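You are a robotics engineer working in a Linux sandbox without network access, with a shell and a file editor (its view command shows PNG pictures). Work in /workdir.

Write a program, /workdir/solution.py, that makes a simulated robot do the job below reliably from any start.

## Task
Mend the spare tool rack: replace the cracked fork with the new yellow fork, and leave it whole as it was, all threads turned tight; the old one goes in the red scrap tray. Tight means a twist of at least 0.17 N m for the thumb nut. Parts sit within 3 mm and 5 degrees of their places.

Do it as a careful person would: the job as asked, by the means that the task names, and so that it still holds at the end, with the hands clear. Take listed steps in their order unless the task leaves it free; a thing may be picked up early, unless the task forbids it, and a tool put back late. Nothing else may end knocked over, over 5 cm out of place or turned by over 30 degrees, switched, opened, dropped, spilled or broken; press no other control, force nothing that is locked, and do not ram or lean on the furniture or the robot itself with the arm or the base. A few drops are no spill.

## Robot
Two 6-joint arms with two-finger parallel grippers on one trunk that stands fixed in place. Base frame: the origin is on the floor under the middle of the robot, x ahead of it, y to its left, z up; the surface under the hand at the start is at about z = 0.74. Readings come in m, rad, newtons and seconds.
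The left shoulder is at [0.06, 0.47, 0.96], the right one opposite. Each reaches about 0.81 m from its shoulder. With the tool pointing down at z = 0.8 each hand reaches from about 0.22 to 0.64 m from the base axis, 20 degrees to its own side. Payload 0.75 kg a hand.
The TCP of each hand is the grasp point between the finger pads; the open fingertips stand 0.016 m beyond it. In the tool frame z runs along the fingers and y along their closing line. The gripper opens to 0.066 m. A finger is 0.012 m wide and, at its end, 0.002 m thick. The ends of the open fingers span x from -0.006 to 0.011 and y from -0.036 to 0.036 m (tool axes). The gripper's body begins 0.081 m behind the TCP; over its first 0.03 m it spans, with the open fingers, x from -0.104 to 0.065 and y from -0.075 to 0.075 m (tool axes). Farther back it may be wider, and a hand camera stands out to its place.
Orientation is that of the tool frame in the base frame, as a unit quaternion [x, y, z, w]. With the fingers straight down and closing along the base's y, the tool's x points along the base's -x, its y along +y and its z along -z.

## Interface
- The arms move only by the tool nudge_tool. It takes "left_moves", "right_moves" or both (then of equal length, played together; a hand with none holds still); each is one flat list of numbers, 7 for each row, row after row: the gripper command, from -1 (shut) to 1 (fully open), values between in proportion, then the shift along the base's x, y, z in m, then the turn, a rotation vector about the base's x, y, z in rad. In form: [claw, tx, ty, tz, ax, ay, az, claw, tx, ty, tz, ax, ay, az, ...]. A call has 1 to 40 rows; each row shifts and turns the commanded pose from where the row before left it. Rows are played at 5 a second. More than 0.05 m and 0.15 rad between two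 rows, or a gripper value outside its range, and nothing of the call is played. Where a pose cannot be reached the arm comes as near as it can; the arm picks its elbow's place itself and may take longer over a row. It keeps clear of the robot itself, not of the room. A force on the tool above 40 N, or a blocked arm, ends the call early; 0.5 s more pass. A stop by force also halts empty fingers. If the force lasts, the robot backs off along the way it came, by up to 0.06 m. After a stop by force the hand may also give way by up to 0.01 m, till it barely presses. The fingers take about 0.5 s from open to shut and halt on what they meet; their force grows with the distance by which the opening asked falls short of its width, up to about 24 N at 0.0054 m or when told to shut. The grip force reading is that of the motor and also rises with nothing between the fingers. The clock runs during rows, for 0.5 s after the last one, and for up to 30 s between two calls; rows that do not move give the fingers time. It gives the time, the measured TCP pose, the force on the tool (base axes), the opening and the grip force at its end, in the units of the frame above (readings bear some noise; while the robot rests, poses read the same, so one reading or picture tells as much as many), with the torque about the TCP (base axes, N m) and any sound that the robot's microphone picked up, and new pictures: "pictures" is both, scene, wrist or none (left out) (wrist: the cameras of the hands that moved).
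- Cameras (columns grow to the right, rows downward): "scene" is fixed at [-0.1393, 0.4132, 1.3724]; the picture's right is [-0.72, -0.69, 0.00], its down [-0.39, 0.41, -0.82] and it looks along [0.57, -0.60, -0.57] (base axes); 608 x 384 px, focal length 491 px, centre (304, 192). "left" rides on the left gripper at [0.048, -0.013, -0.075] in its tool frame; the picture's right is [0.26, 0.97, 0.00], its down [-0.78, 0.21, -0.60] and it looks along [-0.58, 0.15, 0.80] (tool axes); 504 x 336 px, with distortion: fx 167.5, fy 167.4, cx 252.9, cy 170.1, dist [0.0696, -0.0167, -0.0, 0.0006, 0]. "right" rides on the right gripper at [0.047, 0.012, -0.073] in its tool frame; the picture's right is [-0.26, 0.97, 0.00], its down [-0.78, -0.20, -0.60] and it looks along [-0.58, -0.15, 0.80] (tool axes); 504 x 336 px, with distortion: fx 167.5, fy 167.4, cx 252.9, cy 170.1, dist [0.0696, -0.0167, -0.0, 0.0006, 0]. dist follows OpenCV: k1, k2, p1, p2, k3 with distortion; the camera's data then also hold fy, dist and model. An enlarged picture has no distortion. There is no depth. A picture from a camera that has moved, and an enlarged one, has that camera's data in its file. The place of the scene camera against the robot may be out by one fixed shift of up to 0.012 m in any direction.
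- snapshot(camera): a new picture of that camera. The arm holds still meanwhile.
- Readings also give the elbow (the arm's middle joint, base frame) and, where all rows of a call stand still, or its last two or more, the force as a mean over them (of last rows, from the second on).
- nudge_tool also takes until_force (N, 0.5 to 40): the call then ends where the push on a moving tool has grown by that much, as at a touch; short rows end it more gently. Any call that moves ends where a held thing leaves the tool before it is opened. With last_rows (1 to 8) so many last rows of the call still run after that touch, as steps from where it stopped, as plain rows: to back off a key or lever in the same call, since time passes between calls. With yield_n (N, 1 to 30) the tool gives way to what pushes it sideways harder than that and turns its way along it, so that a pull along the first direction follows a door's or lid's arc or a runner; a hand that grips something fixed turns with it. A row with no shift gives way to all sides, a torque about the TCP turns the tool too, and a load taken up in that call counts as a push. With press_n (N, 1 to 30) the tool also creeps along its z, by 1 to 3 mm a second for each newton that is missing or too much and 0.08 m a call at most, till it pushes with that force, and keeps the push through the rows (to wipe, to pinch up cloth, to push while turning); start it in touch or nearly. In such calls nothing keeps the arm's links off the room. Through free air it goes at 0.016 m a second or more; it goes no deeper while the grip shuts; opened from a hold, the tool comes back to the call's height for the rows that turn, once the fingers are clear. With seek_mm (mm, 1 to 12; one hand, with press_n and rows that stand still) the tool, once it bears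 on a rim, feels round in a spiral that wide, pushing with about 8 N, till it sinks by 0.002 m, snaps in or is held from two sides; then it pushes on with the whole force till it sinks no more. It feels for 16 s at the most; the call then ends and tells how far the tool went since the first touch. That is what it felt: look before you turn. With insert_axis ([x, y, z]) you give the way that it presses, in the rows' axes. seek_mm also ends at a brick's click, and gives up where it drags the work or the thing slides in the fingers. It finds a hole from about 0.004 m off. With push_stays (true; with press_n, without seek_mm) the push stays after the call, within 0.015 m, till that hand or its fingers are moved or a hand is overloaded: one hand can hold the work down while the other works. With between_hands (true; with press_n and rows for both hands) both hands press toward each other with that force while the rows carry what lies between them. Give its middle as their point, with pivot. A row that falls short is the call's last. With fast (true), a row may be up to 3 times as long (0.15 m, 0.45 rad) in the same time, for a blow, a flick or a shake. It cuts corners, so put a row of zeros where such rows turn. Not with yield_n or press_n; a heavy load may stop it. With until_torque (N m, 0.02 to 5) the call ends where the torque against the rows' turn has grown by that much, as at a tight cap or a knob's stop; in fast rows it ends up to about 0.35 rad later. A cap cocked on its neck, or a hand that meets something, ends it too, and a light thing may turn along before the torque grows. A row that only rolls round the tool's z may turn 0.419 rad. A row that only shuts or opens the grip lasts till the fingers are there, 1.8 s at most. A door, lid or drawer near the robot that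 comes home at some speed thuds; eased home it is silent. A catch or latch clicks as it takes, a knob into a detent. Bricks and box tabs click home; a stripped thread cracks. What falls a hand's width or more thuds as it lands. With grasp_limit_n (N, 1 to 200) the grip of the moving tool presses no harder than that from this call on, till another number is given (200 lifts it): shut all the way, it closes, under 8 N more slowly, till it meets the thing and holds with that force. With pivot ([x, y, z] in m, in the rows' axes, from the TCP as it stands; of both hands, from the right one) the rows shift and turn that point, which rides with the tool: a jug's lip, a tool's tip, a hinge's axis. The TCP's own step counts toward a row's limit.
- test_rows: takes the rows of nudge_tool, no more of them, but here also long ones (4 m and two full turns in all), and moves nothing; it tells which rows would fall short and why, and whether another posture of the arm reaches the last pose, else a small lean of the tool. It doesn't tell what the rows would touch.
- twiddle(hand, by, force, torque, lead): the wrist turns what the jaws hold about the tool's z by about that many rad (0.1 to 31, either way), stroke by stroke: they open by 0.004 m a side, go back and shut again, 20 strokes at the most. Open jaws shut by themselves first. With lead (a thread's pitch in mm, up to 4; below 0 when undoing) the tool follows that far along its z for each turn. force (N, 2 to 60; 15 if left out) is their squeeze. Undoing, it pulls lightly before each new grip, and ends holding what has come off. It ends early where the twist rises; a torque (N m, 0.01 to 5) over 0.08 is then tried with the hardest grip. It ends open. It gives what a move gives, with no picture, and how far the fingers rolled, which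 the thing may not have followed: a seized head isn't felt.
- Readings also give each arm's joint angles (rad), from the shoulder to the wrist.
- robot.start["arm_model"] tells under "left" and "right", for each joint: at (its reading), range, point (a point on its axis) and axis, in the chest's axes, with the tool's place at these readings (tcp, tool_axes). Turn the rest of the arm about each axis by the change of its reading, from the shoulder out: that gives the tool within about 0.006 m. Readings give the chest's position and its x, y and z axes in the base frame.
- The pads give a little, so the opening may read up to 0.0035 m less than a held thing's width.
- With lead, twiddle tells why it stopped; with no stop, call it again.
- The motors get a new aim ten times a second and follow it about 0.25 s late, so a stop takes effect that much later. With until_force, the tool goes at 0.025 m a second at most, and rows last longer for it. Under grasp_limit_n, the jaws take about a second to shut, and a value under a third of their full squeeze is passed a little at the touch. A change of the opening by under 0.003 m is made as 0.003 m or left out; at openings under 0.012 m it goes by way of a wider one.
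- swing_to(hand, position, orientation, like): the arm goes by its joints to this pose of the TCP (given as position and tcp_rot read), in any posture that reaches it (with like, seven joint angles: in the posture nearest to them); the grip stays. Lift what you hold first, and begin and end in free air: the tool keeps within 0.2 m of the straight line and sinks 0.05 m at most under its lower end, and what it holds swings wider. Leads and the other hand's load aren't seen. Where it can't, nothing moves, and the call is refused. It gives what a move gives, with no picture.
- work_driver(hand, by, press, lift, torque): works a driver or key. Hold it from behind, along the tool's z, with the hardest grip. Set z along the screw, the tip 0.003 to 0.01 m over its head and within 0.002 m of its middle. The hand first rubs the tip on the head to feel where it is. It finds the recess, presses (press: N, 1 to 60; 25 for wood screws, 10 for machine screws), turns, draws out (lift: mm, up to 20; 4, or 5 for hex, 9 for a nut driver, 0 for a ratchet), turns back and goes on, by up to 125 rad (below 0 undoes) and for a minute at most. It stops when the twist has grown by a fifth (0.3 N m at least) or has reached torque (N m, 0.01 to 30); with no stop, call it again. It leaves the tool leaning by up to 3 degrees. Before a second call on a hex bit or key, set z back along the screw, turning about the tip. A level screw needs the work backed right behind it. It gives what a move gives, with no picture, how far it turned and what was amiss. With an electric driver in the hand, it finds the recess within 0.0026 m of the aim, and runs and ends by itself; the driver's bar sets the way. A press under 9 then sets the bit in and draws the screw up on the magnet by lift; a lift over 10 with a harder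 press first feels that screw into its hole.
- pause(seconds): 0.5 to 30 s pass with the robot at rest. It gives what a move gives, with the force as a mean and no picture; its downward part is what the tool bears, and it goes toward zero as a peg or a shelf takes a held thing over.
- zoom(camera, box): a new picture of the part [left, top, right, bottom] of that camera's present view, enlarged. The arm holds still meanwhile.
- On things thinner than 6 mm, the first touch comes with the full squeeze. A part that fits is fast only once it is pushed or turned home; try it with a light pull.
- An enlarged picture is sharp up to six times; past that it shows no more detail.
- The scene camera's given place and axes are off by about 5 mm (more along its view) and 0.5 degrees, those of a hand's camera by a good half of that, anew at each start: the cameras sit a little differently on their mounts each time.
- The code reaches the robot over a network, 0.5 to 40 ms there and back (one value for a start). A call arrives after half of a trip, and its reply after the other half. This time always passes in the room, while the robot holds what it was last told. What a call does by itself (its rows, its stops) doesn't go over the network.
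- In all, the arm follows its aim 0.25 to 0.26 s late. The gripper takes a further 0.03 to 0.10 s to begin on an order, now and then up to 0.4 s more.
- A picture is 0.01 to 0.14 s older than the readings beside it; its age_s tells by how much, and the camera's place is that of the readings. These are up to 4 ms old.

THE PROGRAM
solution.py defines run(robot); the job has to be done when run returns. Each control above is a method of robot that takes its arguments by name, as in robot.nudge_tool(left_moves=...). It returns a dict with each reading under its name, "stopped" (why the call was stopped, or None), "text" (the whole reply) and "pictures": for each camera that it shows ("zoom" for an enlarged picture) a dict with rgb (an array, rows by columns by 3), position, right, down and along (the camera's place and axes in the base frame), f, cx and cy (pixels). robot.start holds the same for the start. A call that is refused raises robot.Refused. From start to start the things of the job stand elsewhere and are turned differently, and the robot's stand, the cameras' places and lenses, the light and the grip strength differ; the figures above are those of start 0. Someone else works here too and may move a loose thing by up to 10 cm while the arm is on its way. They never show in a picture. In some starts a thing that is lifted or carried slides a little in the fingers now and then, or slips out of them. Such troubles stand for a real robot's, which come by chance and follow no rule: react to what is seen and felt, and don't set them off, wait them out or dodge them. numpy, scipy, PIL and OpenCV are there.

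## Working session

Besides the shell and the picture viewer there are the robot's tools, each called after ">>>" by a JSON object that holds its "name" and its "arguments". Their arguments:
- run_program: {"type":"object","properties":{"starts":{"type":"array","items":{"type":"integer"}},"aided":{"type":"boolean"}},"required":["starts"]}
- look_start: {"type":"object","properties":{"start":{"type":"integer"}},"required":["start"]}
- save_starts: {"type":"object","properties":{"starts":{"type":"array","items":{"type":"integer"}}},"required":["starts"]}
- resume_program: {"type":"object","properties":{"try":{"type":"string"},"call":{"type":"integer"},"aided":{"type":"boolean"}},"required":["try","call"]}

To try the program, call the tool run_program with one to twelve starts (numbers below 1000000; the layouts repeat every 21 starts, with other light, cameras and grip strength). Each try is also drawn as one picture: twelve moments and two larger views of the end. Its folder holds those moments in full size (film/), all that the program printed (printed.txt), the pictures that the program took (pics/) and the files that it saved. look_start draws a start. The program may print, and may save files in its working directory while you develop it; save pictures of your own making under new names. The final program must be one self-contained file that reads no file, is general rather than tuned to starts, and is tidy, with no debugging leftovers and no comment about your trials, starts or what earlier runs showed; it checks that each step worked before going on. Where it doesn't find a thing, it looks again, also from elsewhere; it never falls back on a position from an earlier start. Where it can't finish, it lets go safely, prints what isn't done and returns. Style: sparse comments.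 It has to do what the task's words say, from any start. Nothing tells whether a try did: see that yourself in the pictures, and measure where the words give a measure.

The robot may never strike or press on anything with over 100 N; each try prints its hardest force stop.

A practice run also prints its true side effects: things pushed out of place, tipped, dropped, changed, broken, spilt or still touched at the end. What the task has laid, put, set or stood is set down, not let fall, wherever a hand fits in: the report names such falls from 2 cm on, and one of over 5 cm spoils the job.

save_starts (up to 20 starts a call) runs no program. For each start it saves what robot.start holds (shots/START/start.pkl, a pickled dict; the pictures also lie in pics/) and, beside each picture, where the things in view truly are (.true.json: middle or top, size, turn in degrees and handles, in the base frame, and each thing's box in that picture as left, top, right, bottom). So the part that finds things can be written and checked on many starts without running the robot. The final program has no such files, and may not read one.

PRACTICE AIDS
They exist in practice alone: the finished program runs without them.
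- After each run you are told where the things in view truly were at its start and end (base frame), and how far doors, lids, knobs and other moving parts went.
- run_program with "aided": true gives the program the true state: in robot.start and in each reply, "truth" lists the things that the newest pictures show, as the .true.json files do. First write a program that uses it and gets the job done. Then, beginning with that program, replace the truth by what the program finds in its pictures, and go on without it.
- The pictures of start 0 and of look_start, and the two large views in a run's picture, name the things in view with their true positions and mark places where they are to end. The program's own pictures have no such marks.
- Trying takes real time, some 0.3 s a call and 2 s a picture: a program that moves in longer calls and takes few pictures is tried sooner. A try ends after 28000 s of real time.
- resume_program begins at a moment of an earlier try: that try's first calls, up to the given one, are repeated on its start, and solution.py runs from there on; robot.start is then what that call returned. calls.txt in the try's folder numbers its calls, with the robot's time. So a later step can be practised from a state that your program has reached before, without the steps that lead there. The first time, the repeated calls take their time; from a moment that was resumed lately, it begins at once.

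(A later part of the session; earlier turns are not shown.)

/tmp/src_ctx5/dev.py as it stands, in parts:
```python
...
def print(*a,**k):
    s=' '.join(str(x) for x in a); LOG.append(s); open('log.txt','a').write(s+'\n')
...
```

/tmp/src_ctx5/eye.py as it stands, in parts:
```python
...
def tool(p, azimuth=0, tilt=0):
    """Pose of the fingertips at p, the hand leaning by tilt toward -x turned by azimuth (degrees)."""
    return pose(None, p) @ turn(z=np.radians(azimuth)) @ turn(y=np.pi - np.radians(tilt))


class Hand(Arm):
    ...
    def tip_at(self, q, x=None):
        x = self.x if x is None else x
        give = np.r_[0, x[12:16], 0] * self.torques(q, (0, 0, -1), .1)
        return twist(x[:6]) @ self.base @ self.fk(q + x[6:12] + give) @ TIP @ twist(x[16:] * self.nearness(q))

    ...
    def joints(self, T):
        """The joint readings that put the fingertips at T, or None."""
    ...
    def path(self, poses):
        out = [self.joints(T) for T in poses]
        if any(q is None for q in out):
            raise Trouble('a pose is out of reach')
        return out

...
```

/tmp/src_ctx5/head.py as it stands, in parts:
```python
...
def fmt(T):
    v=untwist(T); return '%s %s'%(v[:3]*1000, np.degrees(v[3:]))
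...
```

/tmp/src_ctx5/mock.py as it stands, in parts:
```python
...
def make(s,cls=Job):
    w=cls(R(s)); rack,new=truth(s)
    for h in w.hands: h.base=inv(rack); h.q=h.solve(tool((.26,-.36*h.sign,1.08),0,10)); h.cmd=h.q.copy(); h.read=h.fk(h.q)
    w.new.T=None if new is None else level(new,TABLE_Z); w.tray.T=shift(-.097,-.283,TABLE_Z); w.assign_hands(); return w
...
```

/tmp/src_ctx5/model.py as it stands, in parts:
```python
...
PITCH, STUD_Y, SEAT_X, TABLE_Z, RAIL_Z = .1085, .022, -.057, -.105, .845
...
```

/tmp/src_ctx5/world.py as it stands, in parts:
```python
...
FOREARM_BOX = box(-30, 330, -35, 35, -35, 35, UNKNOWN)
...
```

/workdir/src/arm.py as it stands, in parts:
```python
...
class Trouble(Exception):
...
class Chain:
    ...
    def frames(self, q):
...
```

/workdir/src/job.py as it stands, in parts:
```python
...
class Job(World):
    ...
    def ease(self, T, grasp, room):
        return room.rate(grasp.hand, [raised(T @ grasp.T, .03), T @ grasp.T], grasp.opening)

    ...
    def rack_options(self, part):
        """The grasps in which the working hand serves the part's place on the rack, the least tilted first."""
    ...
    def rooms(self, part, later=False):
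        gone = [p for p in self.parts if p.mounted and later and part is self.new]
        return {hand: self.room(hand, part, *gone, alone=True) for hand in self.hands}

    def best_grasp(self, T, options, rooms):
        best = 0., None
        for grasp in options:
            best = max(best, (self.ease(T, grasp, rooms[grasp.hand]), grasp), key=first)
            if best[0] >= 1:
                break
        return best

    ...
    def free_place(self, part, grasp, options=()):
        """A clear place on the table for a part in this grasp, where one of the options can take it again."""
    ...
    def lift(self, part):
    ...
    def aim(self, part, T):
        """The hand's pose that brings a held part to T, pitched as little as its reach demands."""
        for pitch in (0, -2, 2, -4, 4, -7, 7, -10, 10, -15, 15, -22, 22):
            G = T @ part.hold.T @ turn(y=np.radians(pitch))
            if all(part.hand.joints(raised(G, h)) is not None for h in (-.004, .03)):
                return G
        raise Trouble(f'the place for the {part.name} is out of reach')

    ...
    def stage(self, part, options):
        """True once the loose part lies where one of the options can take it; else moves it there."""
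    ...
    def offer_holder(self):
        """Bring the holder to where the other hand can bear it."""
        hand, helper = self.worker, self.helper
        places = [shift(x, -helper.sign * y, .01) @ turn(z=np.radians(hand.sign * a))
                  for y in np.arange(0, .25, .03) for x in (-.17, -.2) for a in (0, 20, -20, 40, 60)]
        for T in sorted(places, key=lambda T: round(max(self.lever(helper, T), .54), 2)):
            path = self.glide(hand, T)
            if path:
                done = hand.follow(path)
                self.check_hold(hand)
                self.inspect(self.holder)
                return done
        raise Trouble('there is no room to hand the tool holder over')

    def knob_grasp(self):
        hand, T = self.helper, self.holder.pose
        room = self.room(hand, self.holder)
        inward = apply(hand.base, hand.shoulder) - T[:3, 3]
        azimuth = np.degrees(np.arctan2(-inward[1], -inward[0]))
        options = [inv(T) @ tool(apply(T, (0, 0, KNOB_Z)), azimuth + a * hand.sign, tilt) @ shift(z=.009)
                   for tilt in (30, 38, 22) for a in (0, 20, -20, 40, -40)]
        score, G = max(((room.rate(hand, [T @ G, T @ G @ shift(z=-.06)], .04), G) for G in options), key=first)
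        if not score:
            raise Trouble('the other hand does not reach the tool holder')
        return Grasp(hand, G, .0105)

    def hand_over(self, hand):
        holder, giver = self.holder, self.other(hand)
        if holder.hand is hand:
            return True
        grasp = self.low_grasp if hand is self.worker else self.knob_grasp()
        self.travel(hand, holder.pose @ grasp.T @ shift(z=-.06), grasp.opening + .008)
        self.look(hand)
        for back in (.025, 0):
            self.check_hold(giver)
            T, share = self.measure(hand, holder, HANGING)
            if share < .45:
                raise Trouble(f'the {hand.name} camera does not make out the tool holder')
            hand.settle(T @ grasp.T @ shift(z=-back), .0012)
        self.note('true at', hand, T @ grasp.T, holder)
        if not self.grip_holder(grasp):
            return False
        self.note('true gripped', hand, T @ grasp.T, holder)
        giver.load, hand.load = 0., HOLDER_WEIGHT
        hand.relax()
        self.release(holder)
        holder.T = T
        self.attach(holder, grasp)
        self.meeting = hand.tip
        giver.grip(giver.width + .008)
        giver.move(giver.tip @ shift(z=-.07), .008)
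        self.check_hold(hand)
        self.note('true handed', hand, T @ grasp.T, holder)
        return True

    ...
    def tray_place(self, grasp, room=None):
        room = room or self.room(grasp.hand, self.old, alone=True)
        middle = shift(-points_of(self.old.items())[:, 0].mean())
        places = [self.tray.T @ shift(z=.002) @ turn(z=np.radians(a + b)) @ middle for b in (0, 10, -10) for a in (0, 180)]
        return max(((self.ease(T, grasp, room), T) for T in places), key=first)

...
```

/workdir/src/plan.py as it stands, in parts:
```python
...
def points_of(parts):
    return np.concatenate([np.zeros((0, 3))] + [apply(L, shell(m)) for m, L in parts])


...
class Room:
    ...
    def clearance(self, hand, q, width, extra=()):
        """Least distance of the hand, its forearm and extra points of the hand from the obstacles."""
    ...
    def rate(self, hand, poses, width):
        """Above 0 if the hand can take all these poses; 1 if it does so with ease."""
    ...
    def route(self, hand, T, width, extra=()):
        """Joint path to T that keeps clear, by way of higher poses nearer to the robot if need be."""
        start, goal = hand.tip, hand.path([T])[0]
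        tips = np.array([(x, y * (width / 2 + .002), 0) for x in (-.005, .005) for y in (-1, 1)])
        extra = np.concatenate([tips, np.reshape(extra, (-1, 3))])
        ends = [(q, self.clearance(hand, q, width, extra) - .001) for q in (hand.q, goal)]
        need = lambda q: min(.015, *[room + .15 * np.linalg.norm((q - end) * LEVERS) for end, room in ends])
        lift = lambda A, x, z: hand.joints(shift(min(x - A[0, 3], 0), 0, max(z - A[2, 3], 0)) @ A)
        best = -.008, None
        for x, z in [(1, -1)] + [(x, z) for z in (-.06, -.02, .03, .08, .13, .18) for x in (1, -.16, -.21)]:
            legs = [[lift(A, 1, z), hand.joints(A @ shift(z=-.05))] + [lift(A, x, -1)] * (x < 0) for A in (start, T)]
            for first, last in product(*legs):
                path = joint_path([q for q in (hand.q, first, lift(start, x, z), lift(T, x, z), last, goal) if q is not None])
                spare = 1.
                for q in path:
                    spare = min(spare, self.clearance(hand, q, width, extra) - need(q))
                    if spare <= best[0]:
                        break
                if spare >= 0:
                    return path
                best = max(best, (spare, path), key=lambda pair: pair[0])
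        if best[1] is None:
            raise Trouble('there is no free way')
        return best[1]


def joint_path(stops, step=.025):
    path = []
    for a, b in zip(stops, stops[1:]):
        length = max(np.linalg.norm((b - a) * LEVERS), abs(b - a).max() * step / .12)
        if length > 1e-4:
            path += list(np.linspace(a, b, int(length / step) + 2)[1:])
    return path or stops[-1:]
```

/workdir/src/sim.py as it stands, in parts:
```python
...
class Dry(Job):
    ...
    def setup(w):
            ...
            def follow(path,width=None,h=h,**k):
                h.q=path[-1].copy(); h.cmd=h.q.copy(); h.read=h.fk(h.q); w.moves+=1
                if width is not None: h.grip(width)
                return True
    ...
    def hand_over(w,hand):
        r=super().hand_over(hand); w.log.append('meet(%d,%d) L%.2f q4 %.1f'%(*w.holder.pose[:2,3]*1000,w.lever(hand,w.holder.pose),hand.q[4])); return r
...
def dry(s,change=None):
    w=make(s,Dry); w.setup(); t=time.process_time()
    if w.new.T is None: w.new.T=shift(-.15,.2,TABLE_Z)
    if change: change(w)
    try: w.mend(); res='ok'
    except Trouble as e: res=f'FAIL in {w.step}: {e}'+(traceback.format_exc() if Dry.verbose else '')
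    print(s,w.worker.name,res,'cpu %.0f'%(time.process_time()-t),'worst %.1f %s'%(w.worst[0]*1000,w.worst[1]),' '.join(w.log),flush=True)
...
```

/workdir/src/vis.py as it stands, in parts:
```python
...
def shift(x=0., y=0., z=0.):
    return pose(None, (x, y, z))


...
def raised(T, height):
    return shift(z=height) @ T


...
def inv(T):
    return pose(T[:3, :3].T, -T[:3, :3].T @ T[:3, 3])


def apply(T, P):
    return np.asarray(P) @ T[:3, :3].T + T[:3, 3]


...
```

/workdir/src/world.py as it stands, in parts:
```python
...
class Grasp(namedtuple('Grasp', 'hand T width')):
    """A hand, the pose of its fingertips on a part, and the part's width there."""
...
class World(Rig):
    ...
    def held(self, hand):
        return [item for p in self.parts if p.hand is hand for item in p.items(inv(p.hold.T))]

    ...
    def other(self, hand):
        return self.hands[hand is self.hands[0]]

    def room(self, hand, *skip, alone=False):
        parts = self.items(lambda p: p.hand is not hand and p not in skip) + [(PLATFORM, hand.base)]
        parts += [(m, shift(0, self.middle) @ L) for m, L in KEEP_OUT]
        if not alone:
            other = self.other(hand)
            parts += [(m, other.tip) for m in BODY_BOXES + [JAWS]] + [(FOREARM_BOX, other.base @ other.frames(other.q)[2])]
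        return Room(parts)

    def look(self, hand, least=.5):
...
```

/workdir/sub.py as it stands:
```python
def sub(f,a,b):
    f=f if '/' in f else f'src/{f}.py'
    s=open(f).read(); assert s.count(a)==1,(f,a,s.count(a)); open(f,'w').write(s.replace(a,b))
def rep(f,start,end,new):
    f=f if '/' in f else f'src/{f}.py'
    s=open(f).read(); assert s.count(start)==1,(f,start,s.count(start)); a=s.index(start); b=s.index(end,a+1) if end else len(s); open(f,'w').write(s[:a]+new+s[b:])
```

```bash
cd /workdir; cat src/vis.py; cat src/head.py src/dev.py src/sim.py src/mock.py res.py build.py sub.py
```

```text
import cv2
import numpy as np
from scipy.ndimage import map_coordinates
from scipy.spatial import ConvexHull
from scipy.spatial.transform import Rotation as Rot

MM = 0.001
UNKNOWN, YELLOW, ORANGE, BRASS, DARK, WHITE, STEEL, TABLE, FINGER, RED = range(10)
# Look of each material: yellowness, log brightness, redness, and how far that brightness can be trusted.
LOOKS = np.array([[.2, 0, 0, 0], [1.05, .5, 0, .7], [.95, .2, 0, .6], [1., -.1, 0, .5], [.05, -.9, 0, 1], [0, .5, 0, .8],
                  [.2, -.1, 0, .4], [.35, 0, 0, .8], [.05, -1.4, 0, 1], [.55, 0, .6, .5]])


def pose(R=None, p=(0, 0, 0)):
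    T = np.eye(4)
    T[:3, 3] = p
    if R is not None:
        T[:3, :3] = R
    return T


def shift(x=0., y=0., z=0.):
    return pose(None, (x, y, z))


def turn(x=0., y=0., z=0.):
    return pose(cv2.Rodrigues(np.array([x, y, z], float))[0])


def raised(T, height):
    return shift(z=height) @ T


def twist(v):
    return pose(turn(*v[3:])[:3, :3], v[:3])


def untwist(T):
    return np.r_[T[:3, 3], Rot.from_matrix(T[:3, :3]).as_rotvec()]


def inv(T):
    return pose(T[:3, :3].T, -T[:3, :3].T @ T[:3, 3])


def apply(T, P):
    return np.asarray(P) @ T[:3, :3].T + T[:3, 3]


def spread_of(*sigmas):
    return np.diag(np.square(sigmas))


class Mesh:
    """Closed surface of flat faces, wound anticlockwise as seen from outside; given in mm."""

    def __init__(self, verts, faces, look, trust=1.):
        self.verts, self.faces, self.look, self.trust = np.array(verts, float) * MM, faces, look, trust
        self.centres = np.array([self.verts[f].mean(0) for f in faces])
        n = np.array([np.cross(self.verts[f], self.verts[np.roll(f, -1)]).sum(0) for f in faces])
        self.normals = n / np.linalg.norm(n, axis=1)[:, None]
        owner = {(a, b): k for k, f in enumerate(faces) for a, b in zip(f, np.roll(f, -1))}
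        self.edges = np.array([(a, b, k, owner[b, a]) for (a, b), k in owner.items() if (b, a) in owner])


def loft(rings, look, trust=1.):
    n, m = len(rings[0]), len(rings)
    faces = [list(range(n))[::-1], list(range(n * (m - 1), n * m))]
    faces += [[j * n + i, j * n + (i + 1) % n, (j + 1) * n + (i + 1) % n, (j + 1) * n + i]
              for j in range(m - 1) for i in range(n)]
    return Mesh(np.concatenate(rings), faces, look, trust)


def prism(outline, z0, z1, look, trust=1.):
    return loft([[(x, y, z) for x, y in outline] for z in (z0, z1)], look, trust)


def box(x0, x1, y0, y1, z0, z1, look, trust=1.):
    return prism([(x0, y0), (x1, y0), (x1, y1), (x0, y1)], z0, z1, look, trust)


def lathe(profile, look, trust=1., n=20, at=(0, 0)):
    a = np.arange(n) * 2 * np.pi / n
    return loft([np.c_[at[0] + r * np.cos(a), at[1] + r * np.sin(a), np.full(n, z)] for r, z in profile], look, trust)


def hull(points, look, trust=1.):
    P = np.array(points, float)
    H = ConvexHull(P)
    faces = [list(f if np.cross(P[f[1]] - P[f[0]], P[f[2]] - P[f[0]]) @ e[:3] > 0 else f[::-1])
             for f, e in zip(H.simplices, H.equations)]
    return Mesh(P, faces, look, trust)


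class View:
    """An undistorted picture with the camera's reported pose."""

    def __init__(self, pic):
        self.rgb, self.f = np.asarray(pic['rgb']), pic['f']
        self.c = np.array([pic['cx'], pic['cy']]) - .5
        if pic.get('dist') is not None:
            K = np.array([[self.f, 0, self.c[0]], [0, pic.get('fy', self.f), self.c[1]], [0, 0, 1]])
            new = np.array([[self.f, 0, self.c[0]], [0, self.f, self.c[1]], [0, 0, 1]])
            self.rgb = cv2.undistort(self.rgb, K, np.array(pic['dist'], float), None, new)
        axes = np.array([pic['right'], pic['down'], pic['along']], float).T
        self.T = pose(Rot.from_matrix(axes).as_matrix(), pic['position'])
        self.h, self.w = self.rgb.shape[:2]
        r, g, b = np.moveaxis(cv2.GaussianBlur(self.rgb.astype(np.float32), (0, 0), .8), 2, 0)
        light = (r + g + b) / 3 + 14
        glare = np.clip((g - 215) / 40, 0, 1) * np.clip((g - b - 20) / 40, 0, 1)
        self.yellow = np.maximum(((r + g) / 2 - b) / light, .9 * glare)
        self.red, self.bright = (r - g) / light, np.log(light)

    def project(self, P):
        return self.f * P[..., :2] / np.maximum(P[..., 2:], 1e-3) + self.c

    def inside(self, uv, margin=2):
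        return (uv > margin).all(-1) & (uv < (self.w - 1 - margin, self.h - 1 - margin)).all(-1)


def render(view, items):
    """Index and inverse depth of the nearest of the (mesh, pose in the camera) items at each pixel."""
    index = np.full((view.h, view.w), -1, np.int16)
    near = np.zeros((view.h, view.w), np.float32)
    xs, ys = (np.arange(view.w) - view.c[0]) / view.f, (np.arange(view.h) - view.c[1]) / view.f
    for k, (mesh, T) in enumerate(items):
        P = apply(T, mesh.verts)
        uv = view.project(P)
        if P[:, 2].max() < .01 or (uv.max(0) < 0).any() or (uv.min(0) > (view.w, view.h)).any():
            continue
        N = mesh.normals @ T[:3, :3].T
        d = (N * apply(T, mesh.centres)).sum(1)
        for j in np.flatnonzero(d < -1e-6):
            Q = P[mesh.faces[j]]
            if Q[:, 2].min() < .008:
                Q = clip_near(Q, .008)
                if len(Q) < 3:
                    continue
            q = view.project(Q)
            x0, y0 = np.maximum(np.floor(q.min(0)).astype(int), 0)
            x1, y1 = np.minimum(np.ceil(q.max(0)).astype(int) + 1, (view.w, view.h))
            if x1 <= x0 or y1 <= y0:
                continue
            mask = np.zeros((y1 - y0, x1 - x0), np.uint8)
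            cv2.fillPoly(mask, [np.round((q - (x0, y0)) * 16).astype(np.int32)], 1, shift=4)
            w = (N[j, 0] * xs[None, x0:x1] + N[j, 1] * ys[y0:y1, None] + N[j, 2]) / d[j]
            w = np.clip(w, 1 / Q[:, 2].max(), 1 / Q[:, 2].min())
            win = (mask > 0) & (w > near[y0:y1, x0:x1])
            near[y0:y1, x0:x1][win] = w[win]
            index[y0:y1, x0:x1][win] = k
    return index, near


def clip_near(Q, z):
    out = []
    for a, b in zip(Q, np.roll(Q, -1, 0)):
        if a[2] >= z:
            out.append(a)
        if (a[2] >= z) != (b[2] >= z):
            out.append(a + (b - a) * (z - a[2]) / (b[2] - a[2]))
    return np.array(out)


def outline(view, items, count, spacing=4.):
    """Visible outline points of the first count items: place, tangent, expected contrast, trust."""
    index, near = render(view, items)
    looks = np.array([m.look for m, _ in items] + [UNKNOWN])
    hidden = cv2.dilate((looks[index] == FINGER).astype(np.uint8), np.ones((9, 9), np.uint8)) > 0
    rows = []
    for k, (mesh, T) in enumerate(items[:count]):
        if mesh.trust <= 0 or not (index == k).any():
            continue
        P = apply(T, mesh.verts)
        front = ((mesh.normals @ T[:3, :3].T) * apply(T, mesh.centres)).sum(1) < 0
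        e = mesh.edges[front[mesh.edges[:, 2]] & ~front[mesh.edges[:, 3]]]
        e = e[np.minimum(P[e[:, 0], 2], P[e[:, 1], 2]) > .008]
        A, B = P[e[:, 0]], P[e[:, 1]]
        length = np.minimum(np.linalg.norm(view.project(A) - view.project(B), axis=1), 2000)
        n = np.diff(np.r_[0, np.round(np.cumsum(length) / spacing)]).astype(int)
        if not n.sum():
            continue
        i = np.repeat(np.arange(len(e)), n)
        t = np.concatenate([(np.arange(m) + .5) / m for m in n if m])[:, None]
        X = 1 / ((1 - t) / A[i, 2:] + t / B[i, 2:]) * ((1 - t) * A[i] / A[i, 2:] + t * B[i] / B[i, 2:])
        D = (B - A)[i] / np.linalg.norm((B - A)[i], axis=1)[:, None]
        uv, normal = image_line(view, X, D)
        ok = view.inside(uv, 5)
        X, D, uv, normal = X[ok], D[ok], uv[ok], normal[ok]
        at = lambda image, s: image[tuple(np.round(uv + s * normal).astype(int).T[::-1])]
        ok = (at(index, -1.5) == k) & (at(index, 2.2) != k) & (at(near, 2.2) < 1 / (X[:, 2] * (1 - 5 / view.f)))
        ok &= looks[at(index, 2.2)] != mesh.look
        ok &= at(near, -1.5) < 1 / (X[:, 2] * (1 - 20 / view.f))
        if mesh.look != FINGER:
            ok &= ~at(hidden, 0)
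        outer = LOOKS[looks[at(index, 2.2)]]
        contrast = LOOKS[mesh.look, :3] - outer[:, :3]
        contrast[:, 1] *= .7 * np.minimum(LOOKS[mesh.look, 3], outer[:, 3])
        if mesh.look in (FINGER, DARK):
            contrast[outer[:, 3] == 0] = (0, -.6, 0)
        ok &= np.linalg.norm(contrast, axis=1) > .25
        rows.append(np.c_[X, D, contrast, np.full(len(X), mesh.trust)][ok])
    return np.concatenate(rows) if rows else np.zeros((0, 10))


def image_line(view, X, D):
    uv = view.project(X)
    t = view.project(X + 1e-4 * D) - uv
    t /= np.linalg.norm(t, axis=1)[:, None] + 1e-12
    return uv, np.c_[-t[:, 1], t[:, 0]]


def edge_scores(view, uv, normal, contrast, reach):
    s = np.arange(-reach - 1, reach + 2.)
    along = np.c_[normal[:, 1], -normal[:, 0]]
    pts = uv[:, None, None] + s[None, :, None, None] * normal[:, None, None] \
        + np.array([-1.5, 0, 1.5])[None, None, :, None] * along[:, None, None]
    grid = [pts[..., 1], pts[..., 0]]
    unit = contrast / np.linalg.norm(contrast, axis=1)[:, None]
    line = sum(w * unit[:, i:i + 1] * map_coordinates(im, grid, order=1, mode='nearest').mean(2)
               for i, (w, im) in enumerate(((1, view.yellow), (.7, view.bright), (1, view.red))))
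    return s[1:-1], line[:, :-2] - line[:, 2:]


def find_edges(view, uv, normal, contrast, reach):
    s, score = edge_scores(view, uv, normal, contrast, reach)
    peak = (score[:, 1:-1] >= score[:, :-2]) & (score[:, 1:-1] >= score[:, 2:])
    j = 1 + np.argmax(peak * np.minimum(score[:, 1:-1], .35) * np.exp(-.5 * (s[1:-1] / (.8 * reach)) ** 2), 1)
    a, b, c = (score[np.arange(len(j)), j + o] for o in (-1, 0, 1))
    ok = (b >= a) & (b >= c) & (b > .06)
    return s[j] + np.clip(.5 * (a - c) / np.minimum(a - 2 * b + c, -1e-6), -.5, .5), ok * np.clip(b / .2, 0, 1)


def fit(views, parts, T, spread, others=(), reaches=(12, 6, 3), pivot=None):
    """Refine the pose T of a rigid group of (mesh, pose) parts, seen in (view, camera pose) pairs.

    spread is the prior's covariance about the pivot. Returns the pose, the share of the outline that lies
    on an edge, and the covariance that is left."""
    pivot = np.eye(4) if pivot is None else pivot
    prior, G = T @ pivot, T @ pivot
    W = np.linalg.inv(spread)
    H, share = W, 0.
    for reach in reaches:
        seen = []
        for view, C in views:
            items = [(m, inv(C) @ G @ inv(pivot) @ L) for m, L in parts] + [(m, inv(C) @ L) for m, L in others]
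            o = outline(view, items, len(parts))
            back = inv(G) @ C
            if len(o):
                seen.append((view, C, apply(back, o[:, :3]), o[:, 3:6] @ back[:3, :3].T, o[:, 6:9], o[:, 9]))
        if not seen:
            break
        for _ in range(2):
            found = []
            for view, C, X, D, contrast, trust in seen:
                A = inv(C) @ G
                uv, normal = image_line(view, apply(A, X), D @ A[:3, :3].T)
                s, w = find_edges(view, uv, normal, contrast, reach)
                found.append((uv + s[:, None] * normal, normal, w * trust))
            for width in (1., .6, .4, .4):
                H, g, hits, total = W.copy(), -W @ untwist(inv(prior) @ G), 0., 0.
                for (view, C, X, _, _, trust), (target, normal, w) in zip(seen, found):
                    A = inv(C) @ G
                    P = apply(A, X)
                    r = ((target - view.project(P)) * normal).sum(1)
                    dP = view.f / P[:, 2:] * np.c_[normal, -(normal * P[:, :2]).sum(1) / P[:, 2]] @ A[:3, :3]
                    J = np.c_[dP, np.cross(X, dP)]
                    weight = w / (1 + (r / (width * reach * .5)) ** 2) ** 2 / 2.5 ** 2
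                    H += J.T @ (J * weight[:, None])
                    g += J.T @ (weight * r)
                    hits += (trust * (w > 0) * (abs(r) < np.maximum(1.5, .0006 * view.f / P[:, 2]))).sum()
                    total += trust.sum()
                G = G @ twist(np.linalg.solve(H, g))
                share = hits / total
    return twist(untwist(G @ inv(pivot))), share, np.linalg.inv(H)
import base64, pickle, time, zlib
np.set_printoptions(precision=1, suppress=True, linewidth=170)
def fmt(T):
    v=untwist(T); return '%s %s'%(v[:3]*1000, np.degrees(v[3:]))
def off(a,T):
    return '%s %s'%((a.tip[:3,3]-T[:3,3])*1000, np.degrees(untwist(a.tip@inv(T))[3:]))
class Spy:
    def __init__(self,robot,n=0):
        self.r,self.start,self.Refused,self.n,self.t,self.truth=robot,robot.start,robot.Refused,n,0,{}
        self.last=robot.start
    def __getattr__(self,k):
        def f(**a):
            self.n+=1; r=getattr(self.r,k)(**a); self.t=r.get('time_s',self.t); self.last=r
            if 'sound' in r['text'] or 'heard' in r['text']: print('   SOUND',self.n,[l for l in r['text'].split('\n') if 'sound' in l or 'heard' in l])
            return r
        return f
def truerack(robot):
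    f=[t for t in robot.start.get('truth',[]) if t['name']=='cracked fork']
    return pose(None,f[0]['centre'])@turn(z=np.radians(f[0]['yaw']-90))@shift(.018,0,-.004) if f else None
def tru(w,name,near=None,r=.05):
    out=[]
    if getattr(w,'rack',None) is None: return out
    for t in w.robot.last.get('truth',[]):
        if 'centre' not in t: continue
        c=apply(inv(w.rack),t['centre'])
        if name in t['name'] and (near is None or np.linalg.norm(c[:2]-near[:2])<r):
            out.append('%s yaw %.0f tilt %s'%(c*1000,(t['yaw']-np.degrees(np.arctan2(w.rack[1,0],w.rack[0,0]))-90+180)%360-180,t['tilt']))
    return out
PLAIN=(int,float,bool,str,np.ndarray,np.generic,tuple,dict,type(None))
def dump(w,name=None):
    objs=[w]+w.hands+w.parts
    ix=lambda v:[i for i,x in enumerate(objs) if x is v][0]
    def enc(o): return {k:(('@',ix(v)) if any(v is x for x in objs) else ('G',ix(v.hand),v.T,v.width) if isinstance(v,Grasp) else v) for k,v in o.__dict__.items() if k not in ('reply','grip','home','width','depth','turns','height') and (isinstance(v,PLAIN) or any(v is x for x in objs))}
    pickle.dump((w.robot.n,[enc(o) for o in objs]),open('ck_%s.pkl'%(name or w.robot.n),'wb'))
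def restore(cls,robot,blob):
    n,st=pickle.loads(zlib.decompress(base64.b64decode(blob)))
    spy=Spy(robot,n); fake=dict(robot.start); z=dict(rgb=np.zeros((8,8,3),np.uint8),f=1,cx=1,cy=1,right=[1,0,0],down=[0,1,0],along=[0,0,1],position=[0,0,0])
    fake['pictures']={'left':z,'right':z}
    if 'left_position' not in fake: fake.update(robot.pause(seconds=.5)); fake['pictures']={'left':z,'right':z}; spy.n+=1
    spy.start=fake; w=cls(spy); objs=[w]+w.hands+w.parts
    for o,d in zip(objs,st):
        for k,v in d.items():
            tag=v[0] if isinstance(v,tuple) and v and isinstance(v[0],str) else None
            setattr(o,k,objs[v[1]] if tag=='@' else Grasp(objs[v[1]],*v[2:]) if tag=='G' else v)
    for h in w.hands: h.note(fake)
    for h in w.hands: h.swing(h.q-h.lag(h.q,0))
    return w
class Dev(Job):
    def note(self,what,hand,G,part):
        s='%3d %5.0f %-9s %s w%.1f'%(self.robot.n,self.robot.t,what,off(hand,G),hand.width*1000)
        if what.split()[0] in TRUE and getattr(self,'rack',None) is not None:
            self.robot.snapshot(camera=hand.name); c={'cracked fork':(-.018,0,.0045),'new fork':(-.018,0,.0045),'clamp strip':(0,0,.004),'thumb nut':(0,0,.007),'tool holder':(0,0,.004)}[part.name]
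            P=part.pose@shift(*c); s+=' | %s | %s'%(fmt(P),tru(self,{'new fork':'yellow fork'}.get(part.name,part.name),P[:3,3],.03))
        print(s)
    def persist(self,step,*a):
        t=time.process_time(); name=step.__name__+'_'+'_'.join(getattr(x,'name','').split(' ')[0] for x in a[:1])
        print('=== %s call %d t %.0f'%(name,self.robot.n,self.robot.t)); dump(self,'%d_%s'%(self.robot.n,name)); super().persist(step,*a)
    def keep(self,hand,part=None,T=None):
        items=self.items(lambda p:p is not part)+(part.items(T) if part else [])+[(m,hand.tip@L) for m,L in fingers(hand.width)]
        CAMS[self.robot.n]=(hand.tip@hand.mount,[(REG[id(m)],L) for m,L in items],hand.tip); pickle.dump(CAMS,open('cams.pkl','wb'))
    def spot(self,hand,part,view):
        ok=super().spot(hand,part,view); print('    spot',self.robot.n,part.name,ok and fmt(part.T)); self.keep(hand); return ok
    def measure(self,hand,part,*a,**k):
        T,share=super().measure(hand,part,*a,**k); self.keep(hand,part,T); print('    measure',self.robot.n,part.name,'%.2f'%share,fmt(inv(part.pose@part.grip)@T@part.grip)); return T,share
    def look(self,hand,least=.5):
        T=hand.tip; share=hand.locate(self.items(lambda p: p.mounted), self.held(hand), least=least); self.keep(hand); print('    look',self.robot.n,'%.2f'%share,off(hand,T)); return share>least
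CAMS={}; REG={id(eval(k)):k for k in 'FORK OLD_FORK STRIP NUT STUD RAIL BASE TABLE_TOP'.split()+['HOLDER[%d]'%i for i in range(len(HOLDER))]+['TRAY[%d]'%i for i in range(5)]+['FINGERS[%d][%d]'%(s,i) for s in(-1,1) for i in range(3)]}
TRUE={'held','lies','pulled','out','parked','down','over','probe','seat','true'}
import builtins, traceback
LOG=[]
def print(*a,**k):
    s=' '.join(str(x) for x in a); LOG.append(s); open('log.txt','a').write(s+'\n')
def run(robot):
    t=time.process_time()
    try: main(robot)
    except Exception as e: print(traceback.format_exc()); LOG.append(repr(e))
    builtins.print(LOG[-1][:200],'| cpu',int(time.process_time()-t))
"""Kinematic dry run of the whole plan."""
from mock import *
import job, traceback
class Dry(Job):
    verbose=False
    def setup(w):
        w.worst=(1,None); w.moves=0; w.log=[]
        for h in w.hands:
            def follow(path,width=None,h=h,**k):
                h.q=path[-1].copy(); h.cmd=h.q.copy(); h.read=h.fk(h.q); w.moves+=1
                if width is not None: h.grip(width)
                return True
            def grip(width,h=h,**k):
                h.width=width if width>0 else w.expect; return h.width
            h.follow,h.grip,h.relax,h.swing=follow,grip,lambda:None,lambda q,h=h:h.follow([q])
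            h.look=lambda *a:None; h.width=OPEN
    def travel(w,hand,T,width=None):
        room=w.room(hand); ex=points_of(w.held(hand)); wd=max(hand.width,width or 0); path=room.route(hand,T,wd,ex)
        c=min(room.clearance(hand,q,wd,ex) for q in path)
        if c<w.worst[0]: w.worst=c,w.step
        hand.follow(path,width=width)
    def look(w,*a): return True
    def measure(w,hand,part,*a,**k): return part.pose,1.
    def spot(w,*a): return True
    def prepare(w): return True
    def take(w,part,grasp): w.expect=grasp.width; w.log.append(f'{grasp.hand.name[0]}:{part.name.split()[0]}'); return super().take(part,grasp)
    def lower(w,hand,G,depth):
        p=[p for p in w.parts if p.hand is hand][0]; z=w.floor
        hand.move(raised(hand.tip,z-p.pose[2,3])); return True
    def set_down(w,part,T): w.floor=T[2,3]; w.log.append('(%d,%d)'%tuple(T[:2,3]*1000)); return super().set_down(part,T)
    def put_on(w,part,seat,yaw=0.): w.floor=seat; return super().put_on(part,seat,yaw)
    def reach_nut(w,nut,plan): w.expect=.02; w.off=True; return super().reach_nut(nut,plan)
    def start_nut(w,nut): w.off=False; return super().start_nut(nut)
    def comes_off(w,nut): return w.off
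    def twist_nut(w,nut,plan): return .3,1
    def grip_holder(w,g): w.expect=g.width; return super().grip_holder(g)
    def hand_over(w,hand):
        r=super().hand_over(hand); w.log.append('meet(%d,%d) L%.2f q4 %.1f'%(*w.holder.pose[:2,3]*1000,w.lever(hand,w.holder.pose),hand.q[4])); return r
    def hold_aside(w):
        r=super().hold_aside(); w.log.append('aside(%d,%d) L%.2f'%(*w.holder.pose[:2,3]*1000,w.lever(w.helper,w.holder.pose))); return r
    def holder_yaw(w,hand): w.yaws=getattr(w,'yaws',0)+1; return 30 if w.yaws==1 else 0
    def look_for(w,hands,part,place):
        T=w.tray0 if part is w.tray else w.where[part]; r=super().look_for(hands,part,place); part.T=T; return r
    def search(w,hands,part): w.tray0=w.tray.T; w.where={part:part.T}; super().search(hands,part)
    def regroup(w): raise
    def persist(w,step,*a):
        w.step=step.__name__+' '+' '.join(getattr(x,'name','') for x in a[:1]); t=time.process_time(); super().persist(step,*a)
        if w.verbose: print(w.step,'%.1f'%(time.process_time()-t),w.log[-2:])
def dry(s,change=None):
    w=make(s,Dry); w.setup(); t=time.process_time()
    if w.new.T is None: w.new.T=shift(-.15,.2,TABLE_Z)
    if change: change(w)
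    try: w.mend(); res='ok'
    except Trouble as e: res=f'FAIL in {w.step}: {e}'+(traceback.format_exc() if Dry.verbose else '')
    print(s,w.worker.name,res,'cpu %.0f'%(time.process_time()-t),'worst %.1f %s'%(w.worst[0]*1000,w.worst[1]),' '.join(w.log),flush=True)
if __name__=='__main__':
    Dry.verbose=len(sys.argv)==2
    for s in sys.argv[1:]: dry(int(s))
import sys,json,pickle,time; sys.path.insert(0,'src')
from job import *
np.set_printoptions(precision=1,suppress=True,linewidth=170)
def truth(s):
    out=[]
    for c in ('scene','left','right'): out+=json.load(open(f'shots/{s}/pics/000_{c}.true.json'))['things']
    f=[t for t in out if t['name']=='cracked fork'][0]; P=lambda f:pose(None,f['centre'])@turn(z=np.radians(f['yaw']-90))@shift(.018,0,-.004)
    n=[t for t in out if t['name']=='yellow fork' and t['centre'][2]<.8]
    return P(f),(inv(P(f))@P(n[0]) if n else None)
class R:
    def __init__(s,st): s.start=pickle.load(open(f'shots/{st}/start.pkl','rb'))
def make(s,cls=Job):
    w=cls(R(s)); rack,new=truth(s)
    for h in w.hands: h.base=inv(rack); h.q=h.solve(tool((.26,-.36*h.sign,1.08),0,10)); h.cmd=h.q.copy(); h.read=h.fk(h.q)
    w.new.T=None if new is None else level(new,TABLE_Z); w.tray.T=shift(-.097,-.283,TABLE_Z); w.assign_hands(); return w
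def load_ck(run,name,start,cls=Job):
    import glob
    n,st=pickle.load(open(glob.glob(f'runs/{run}*')[0]+f'/ck_{name}.pkl','rb')); w=cls(R(start)); objs=[w]+w.hands+w.parts
    for o,d in zip(objs,st):
        for k,v in d.items():
            tag=v[0] if isinstance(v,tuple) and v and isinstance(v[0],str) else None
            setattr(o,k,objs[v[1]] if tag=='@' else Grasp(objs[v[1]],*v[2:]) if tag=='G' else v)
    return w
def fmt(T):
    v=untwist(T); return '%s %s'%(v[:3]*1000, np.degrees(v[3:]))
import sys,glob,base64,zlib,os,pickle
d=glob.glob(f'runs/{sys.argv[1]}*')[0]; raw=open(f'{d}/ck_{sys.argv[2]}.pkl','rb').read()
print(os.path.basename(d),'call',pickle.loads(raw)[0])
open('/tmp/blob.py','w').write('BLOB="%s"\n'%base64.b64encode(zlib.compress(raw)).decode())
os.system('python3 build.py vis model arm eye find plan world job head src/dev.py /tmp/blob.py /tmp/main.py && python3 -c "import solution"')
import sys,re
local=('vis','model','kin','arm','eye','plan','job','find','world')
out=[];imports=[]
for f in sys.argv[1:]:
    s=open(f if '/' in f else f'src/{f}.py').read()
    keep=[]
    for l in s.split('\n'):
        m=re.match(r'from (\w+) import \*',l)
        if m and m.group(1) in local: continue
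        if re.match(r'(import|from) ',l):
            if l not in imports: imports.append(l)
            continue
        keep.append(l)
    out.append('\n'.join(keep).strip('\n'))
imports.sort(key=lambda l:(l.startswith('from'),l))
open('solution.py','w').write('\n'.join(imports)+'\n\n'+'\n\n\n'.join(out)+'\n')
def sub(f,a,b):
    f=f if '/' in f else f'src/{f}.py'
    s=open(f).read(); assert s.count(a)==1,(f,a,s.count(a)); open(f,'w').write(s.replace(a,b))
def rep(f,start,end,new):
    f=f if '/' in f else f'src/{f}.py'
    s=open(f).read(); assert s.count(start)==1,(f,start,s.count(start)); a=s.index(start); b=s.index(end,a+1) if end else len(s); open(f,'w').write(s[:a]+new+s[b:])
```

```bash
cd /workdir; cat > /tmp/e1.py <<'EOF'
from sub import *
sub('world','''    def room(self, hand, *skip, alone=False):
''','''    def room(self, hand, *skip, alone=False, other_at=None):
''')
sub('world','''            other = self.other(hand)
            parts += [(m, other.tip) for m in BODY_BOXES + [JAWS]] + [(FOREARM_BOX, other.base @ other.frames(other.q)[2])]
''','''            other = self.other(hand)
            q = other.q if other_at is None else other_at
            parts += [(m, other.tip_at(q)) for m in BODY_BOXES + [JAWS]] + [(FOREARM_BOX, other.base @ other.frames(q)[2])]
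''')
sub('job','''            if path:
                done = hand.follow(path)
''','''            if path and self.knob_grasp(T, path[-1])[0] > .7:
                done = hand.follow(path)
''')
rep('job','    def knob_grasp(self):','    def hand_over(self','''    def knob_grasp(self, T, worker_at=None):
        hand = self.helper
        room = self.room(hand, self.holder, other_at=worker_at)
        inward = apply(hand.base, hand.shoulder) - T[:3, 3]
        azimuth = np.degrees(np.arctan2(-inward[1], -inward[0]))
        options = [inv(T) @ tool(apply(T, (0, 0, KNOB_Z)), azimuth + a * hand.sign, tilt) @ shift(z=.009)
                   for tilt in (30, 38, 22) for a in (0, 20, -20, 40, -40)]
        return max(((room.rate(hand, [T @ G, T @ G @ shift(z=-.06)], .04), Grasp(hand, G, .0105)) for G in options), key=first)

''')
sub('job','''        grasp = self.low_grasp if hand is self.worker else self.knob_grasp()
''','''        score, grasp = (1, self.low_grasp) if hand is self.worker else self.knob_grasp(holder.pose)
        if not score:
            raise Trouble('the other hand does not reach the tool holder')
''')
sub('job','''max(((self.ease(T, grasp, room), T) for T in places), key=first)''','''max(((min(self.ease(T, grasp, room), .7), T) for T in places), key=first)''')
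EOF
PYTHONPATH=. python3 /tmp/e1.py; export OMP_NUM_THREADS=1; (python3 src/sim.py 16 > /tmp/s16.txt 2>&1 &) ; python3 src/sim.py 15; sleep 5; cat /tmp/s16.txt
```

```text
there is no free way
15 left FAIL in stage new fork: there is no free wayTraceback (most recent call last):
  File "/workdir/src/sim.py", line 53, in dry
    try: w.mend(); res='ok'
         ~~~~~~^^
  File "/workdir/src/job.py", line 761, in mend
    self.persist(self.stage, self.new, self.rack_options(self.new))
    ~~~~~~~~~~~~^^^^^^^^^^^^^^^^^^^^^^^^^^^^^^^^^^^^^^^^^^^^^^^^^^^
  File "/workdir/src/sim.py", line 47, in persist
    w.step=step.__name__+' '+' '.join(getattr(x,'name','') for x in a[:1]); t=time.process_time(); super().persist(step,*a)
                                                                                                   ~~~~~~~~~~~~~~~^^^^^^^^^
  File "/workdir/src/job.py", line 235, in persist
    self.regroup()
    ~~~~~~~~~~~~^^
  File "/workdir/src/job.py", line 225, in persist
    if step(*arguments):
       ~~~~^^^^^^^^^^^^
  File "/workdir/src/job.py", line 270, in stage
    self.park(part, options)
    ~~~~~~~~~^^^^^^^^^^^^^^^
  File "/workdir/src/job.py", line 281, in park
    if part.hold and not self.set_down(part, self.free_place(part, part.hold, options)):
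                         ~~~~~~~~~~~~~^^^^^^^^^^^^^^^^^^^^^^^^^^^^^^^^^^^^^^^^^^^^^^^^^
  File "/workdir/src/sim.py", line 30, in set_down
    def set_down(w,part,T): w.floor=T[2,3]; w.log.append('(%d,%d)'%tuple(T[:2,3]*1000)); return super().set_down(part,T)
                                                                                                ~~~~~~~~~~~~~~~~^^^^^^^^
  File "/workdir/src/job.py", line 204, in set_down
    self.travel(hand, raised(self.aim(part, T), clear))
    ~~~~~~~~~~~^^^^^^^^^^^^^^^^^^^^^^^^^^^^^^^^^^^^^^^^
  File "/workdir/src/sim.py", line 18, in travel
    room=w.room(hand); ex=points_of(w.held(hand)); wd=max(hand.width,width or 0); path=room.route(hand,T,wd,ex)
                                                                                       ~~~~~~~~~~^^^^^^^^^^^^^^
  File "/workdir/src/plan.py", line 89, in route
    raise Trouble('there is no free way')
arm.Trouble: there is no free way
 cpu 6 worst 16.5 stage new fork l:new (-182,19)
```

```bash
cd /workdir; cat /tmp/s16.txt; cat > /tmp/t.py <<'EOF'
import sys; sys.path.insert(0,'src')
from sim import *
w=make(15,Dry); w.setup()
print(fmt(w.new.T))
try: w.stage(w.new,w.rack_options(w.new))
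except Exception as e: print(e)
EOF
sed -i 's/^w=make(15,Dry); w.setup()/w=make(15,Dry); w.setup(); w.step="x"/' /tmp/t.py; cat >> /tmp/t.py <<'EOF'
h=w.worker; print(fmt(h.tip), h.q, fmt(w.new.hold.T))
T=w.free_place(w.new,w.new.hold,w.rack_options(w.new)); G=raised(w.aim(w.new,T),.03); print(fmt(T),fmt(G),h.joints(G))
room=w.room(h); ex=points_of(w.held(h))
for q in joint_path([h.q,h.joints(G)]): print(fmt(h.tip_at(q)), '%.1f %.1f'%(room.clearance(h,q,h.width,ex)*1000, room.clearance(h,q,h.width)*1000))
EOF
python3 /tmp/t.py
```

```text
[-138.5   21.6 -105. ] [  -0.   -0. -166.]
there is no free way
[-82.5  61.9 -88. ] [-16.4 133.2   6.9] [ 1.2  0.7  1.8 -1.1  0.9  2.3] [-64.1 -25.5   5. ] [-165.7    0.    70.3]
[-182.4   20.  -105. ] [  -0.   -0. -180.] [-118.3   45.5  -70. ] [  0. 134.  -0.] [ 1.2  0.6  1.9 -1.3  0.8  2.3]
[-88.9  58.1 -84. ] [-13.1 133.4   5.5] 4.9 26.0
[-95.7  54.5 -80.2] [ -9.9 133.6   4.1] 1.1 29.7
[-102.8   51.2  -76.6] [ -6.6 133.7   2.7] -0.3 35.9
[-110.4   48.2  -73.2] [ -3.3 133.9   1.3] 10.3 37.2
[-118.3   45.5  -70. ] [  0. 134.  -0.] 20.6 35.2
```

>>> {"name": "look_start", "arguments": {"start": 15}}

```text
time_s: 0.0
left_position: [0.3513, 0.2277, 1.0649]
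left_tcp_rot: [0.0, 1.0, 0.004, -0.003]
left_ft_force: [0.1, 0.2, -0.3]
left_torque: [-0.02, 0.0, 0.02]
left_width: 0.0661
left_grasp_force: 0.1
left_joint angles: [0.695, 0.073, 0.0, 1.464, -0.002, 1.614, 0.693]
left_elbow: [0.1221, 0.418, 1.255]
right_position: [0.3283, -0.1316, 1.0117]
right_tcp_rot: [-0.001, 1.0, -0.004, -0.003]
right_ft_force: [0.1, 0.9, -0.1]
right_torque: [-0.03, 0.01, -0.01]
right_width: 0.0661
right_grasp_force: 0.0
right_joint angles: [0.901, 0.26, 0.0, 1.388, 0.0, 1.504, 0.899]
right_elbow: [0.144, -0.364, 1.2351]
chest position: [-0.0001, 0.0001, 0.9599]
chest axes: [[1.0, 0.0004, 0.0], [-0.0004, 1.0, 0.0], [0.0, 0.0, 1.0]]
pictures: runs/028_start15/pics/000_scene.png, runs/028_start15/pics/000_right.png, runs/028_start15/pics/000_left.png
```

View /workdir/runs/028_start15/pics/000_scene.png

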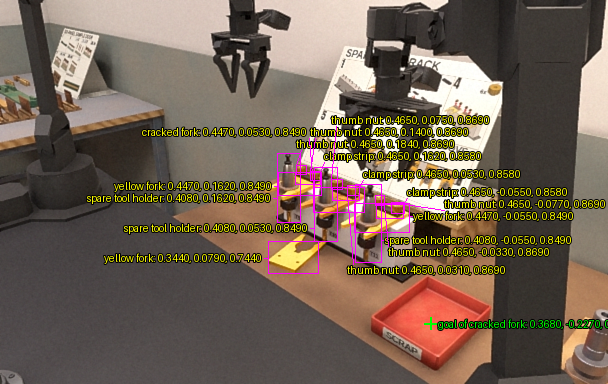

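```bash
cd /workdir; cat /tmp/s16.txt; pgrep -af sim.py
```

```text
(no output)
```

```bash
cd /workdir; cat > /tmp/e1.py <<'EOF'
from sub import *
sub('plan','''            legs = [[lift(A, 1, z), hand.joints(A @ shift(z=-.05))] + [lift(A, x, -1)] * (x < 0) for A in (start, T)]
''','''            legs = [[lift(A, 1, z), hand.joints(A @ shift(z=-.05)), lift(A, min(x, A[0, 3] - .04), -1)] for A in (start, T)]
''')
EOF
PYTHONPATH=. python3 /tmp/e1.py; export OMP_NUM_THREADS=1; python3 src/sim.py 15;  cat /tmp/s16.txt
```

```text
there is no free way
15 left FAIL in stage new fork: there is no free wayTraceback (most recent call last):
  File "/workdir/src/sim.py", line 53, in dry
    try: w.mend(); res='ok'
         ~~~~~~^^
  File "/workdir/src/job.py", line 761, in mend
    self.persist(self.stage, self.new, self.rack_options(self.new))
    ~~~~~~~~~~~~^^^^^^^^^^^^^^^^^^^^^^^^^^^^^^^^^^^^^^^^^^^^^^^^^^^
  File "/workdir/src/sim.py", line 47, in persist
    w.step=step.__name__+' '+' '.join(getattr(x,'name','') for x in a[:1]); t=time.process_time(); super().persist(step,*a)
                                                                                                   ~~~~~~~~~~~~~~~^^^^^^^^^
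  File "/workdir/src/job.py", line 235, in persist
    self.regroup()
    ~~~~~~~~~~~~^^
  File "/workdir/src/job.py", line 225, in persist
    if step(*arguments):
       ~~~~^^^^^^^^^^^^
  File "/workdir/src/job.py", line 270, in stage
    self.park(part, options)
    ~~~~~~~~~^^^^^^^^^^^^^^^
  File "/workdir/src/job.py", line 281, in park
    if part.hold and not self.set_down(part, self.free_place(part, part.hold, options)):
                         ~~~~~~~~~~~~~^^^^^^^^^^^^^^^^^^^^^^^^^^^^^^^^^^^^^^^^^^^^^^^^^
  File "/workdir/src/sim.py", line 30, in set_down
    def set_down(w,part,T): w.floor=T[2,3]; w.log.append('(%d,%d)'%tuple(T[:2,3]*1000)); return super().set_down(part,T)
                                                                                                ~~~~~~~~~~~~~~~~^^^^^^^^
  File "/workdir/src/job.py", line 204, in set_down
    self.travel(hand, raised(self.aim(part, T), clear))
    ~~~~~~~~~~~^^^^^^^^^^^^^^^^^^^^^^^^^^^^^^^^^^^^^^^^
  File "/workdir/src/sim.py", line 18, in travel
    room=w.room(hand); ex=points_of(w.held(hand)); wd=max(hand.width,width or 0); path=room.route(hand,T,wd,ex)
                                                                                       ~~~~~~~~~~^^^^^^^^^^^^^^
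  File "/workdir/src/plan.py", line 89, in route
    raise Trouble('there is no free way')
arm.Trouble: there is no free way
 cpu 6 worst 16.5 stage new fork l:new (-182,19)
```

```bash
cd /workdir; cat /tmp/s16.txt; pkill -f sim.py; cat > /tmp/e1.py <<'EOF'
from sub import *
rep('plan','        lift = lambda A, x, z:','                spare = 1.','''        lift = lambda A, x, z: shift(min(x - A[0, 3], 0), 0, max(z - A[2, 3], 0)) @ A
        best = -.008, None
        for x, z in [(1, -1)] + [(x, z) for z in (-.06, -.02, .03, .08, .13, .18) for x in (1, -.16, -.21)]:
            legs = [[lift(A, 1, z), A @ shift(z=-.05), lift(A, x, -1) if x < 0 else shift(-.04) @ A] for A in (start, T)]
            for A, B in product(*legs):
                stops = [hand.joints(G) for G in (A, lift(A, x, z), lift(B, x, z), B)]
                path = joint_path([q for q in (hand.q, *stops, goal) if q is not None])
''')
EOF
PYTHONPATH=. python3 /tmp/e1.py; export OMP_NUM_THREADS=1; (timeout 100 python3 -u -X faulthandler -c "
import faulthandler,sys; faulthandler.dump_traceback_later(90); sys.path.insert(0,'src'); import sim; sim.Dry.verbose=True; sim.dry(16)" > /tmp/s16.txt 2>&1 &) ; python3 src/sim.py 15 | tail -3; sleep 20; cat /tmp/s16.txt
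```

```text
seat_holder  0.5 ['l:thumb', 'meet(-199,-29) L0.49 q4 0.8']
discard  2.6 ['r:cracked', '(-59,-283)']
15 left ok cpu 18 worst 10.7 stage new fork l:new (-182,19) meet(-199,-29) L0.53 q4 0.9 aside(-169,-400) L0.27 (-185,99) (-145,139) l:clamp (-185,179) l:cracked (-202,-80) l:new l:clamp l:thumb l:thumb meet(-199,-29) L0.49 q4 0.8 r:cracked (-59,-283)
stage new fork 4.9 ['l:new', '(-158,-56)']
pull_holder  0.4 ['l:new', '(-158,-56)']
offer_holder  0.3 ['l:new', '(-158,-56)']
hand_over right 0.1 ['(-158,-56)', 'meet(-199,-240) L0.56 q4 1.0']
hold_aside  0.0 ['meet(-199,-240) L0.56 q4 1.0', 'aside(-200,-340) L0.55']
unscrew thumb nut 0.6 ['meet(-199,-240) L0.56 q4 1.0', 'aside(-200,-340) L0.55']
```

```bash
cd /workdir; sleep 45; cat /tmp/s16.txt; cat > /tmp/t.py <<'EOF'
import sys; sys.path.insert(0,'src')
from sim import *
w=make(16,Dry); w.setup(); w.step='x'
print(w.worker.name, list(w.strokes.values()))
h=w.worker
for nut in w.nuts:
  opts=w.rack_options(nut); rooms=w.rooms(nut,True)
  for x in (-.2,-.16,-.12,-.08):
    print(x,' '.join('%.1f'%w.best_grasp(shift(x,y,TABLE_Z),opts,rooms)[0] for y in np.arange(-.2,.32,.04)))
EOF
python3 /tmp/t.py
```

```text
stage new fork 4.9 ['l:new', '(-158,-56)']
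pull_holder  0.4 ['l:new', '(-158,-56)']
offer_holder  0.3 ['l:new', '(-158,-56)']
hand_over right 0.1 ['(-158,-56)', 'meet(-199,-240) L0.56 q4 1.0']
hold_aside  0.0 ['meet(-199,-240) L0.56 q4 1.0', 'aside(-200,-340) L0.55']
unscrew thumb nut 0.6 ['meet(-199,-240) L0.56 q4 1.0', 'aside(-200,-340) L0.55']
park thumb nut 77.3 ['aside(-200,-340) L0.55', '(-205,-120)']
unscrew thumb nut 0.5 ['aside(-200,-340) L0.55', '(-205,-120)']
Timeout (0:01:30)!
Thread 0x00007fc422f63780 (most recent call first):
  File "/workdir/src/plan.py", line 43 in distance
  File "/workdir/src/plan.py", line 51 in clearance
  File "/workdir/src/plan.py", line 62 in rate
  File "/workdir/src/job.py", line 34 in ease
  File "/workdir/src/job.py", line 57 in best_grasp
  File "/workdir/src/job.py", line 87 in free_place
  File "/workdir/src/job.py", line 281 in park
  File "/workdir/src/job.py", line 225 in persist
  File "/workdir/src/sim.py", line 47 in persist
  File "/workdir/src/job.py", line 768 in mend
  File "/workdir/src/sim.py", line 53 in dry
  File "<string>", line 2 in <module>
left [(4, np.float64(-30.0), 90.0, 0.0), (4, np.float64(-30.0), 90.0, 0.0)]
-0.2 1.0 1.0 1.0 1.0 1.0 1.0 0.0 0.0 0.0 0.0 0.0 0.0 0.0
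-0.16 1.0 0.9 0.3 0.3 0.0 0.2 0.0 0.0 0.0 0.0 0.0 0.0 0.0
-0.12 0.8 0.0 0.0 0.0 0.0 0.0 0.0 0.0 0.0 0.0 0.0 0.0 0.0
-0.08 0.0 0.0 0.0 0.0 0.0 0.0 0.0 0.0 0.0 0.0 0.0 0.0 0.0
-0.2 1.0 1.0 1.0 1.0 1.0 1.0 0.0 0.0 0.0 0.0 0.0 0.0 0.0
-0.16 1.0 0.9 0.3 0.3 0.0 0.2 0.0 0.0 0.0 0.0 0.0 0.0 0.0
-0.12 0.8 0.0 0.0 0.0 0.0 0.0 0.0 0.0 0.0 0.0 0.0 0.0 0.0
-0.08 0.0 0.0 0.0 0.0 0.0 0.0 0.0 0.0 0.0 0.0 0.0 0.0 0.0
```

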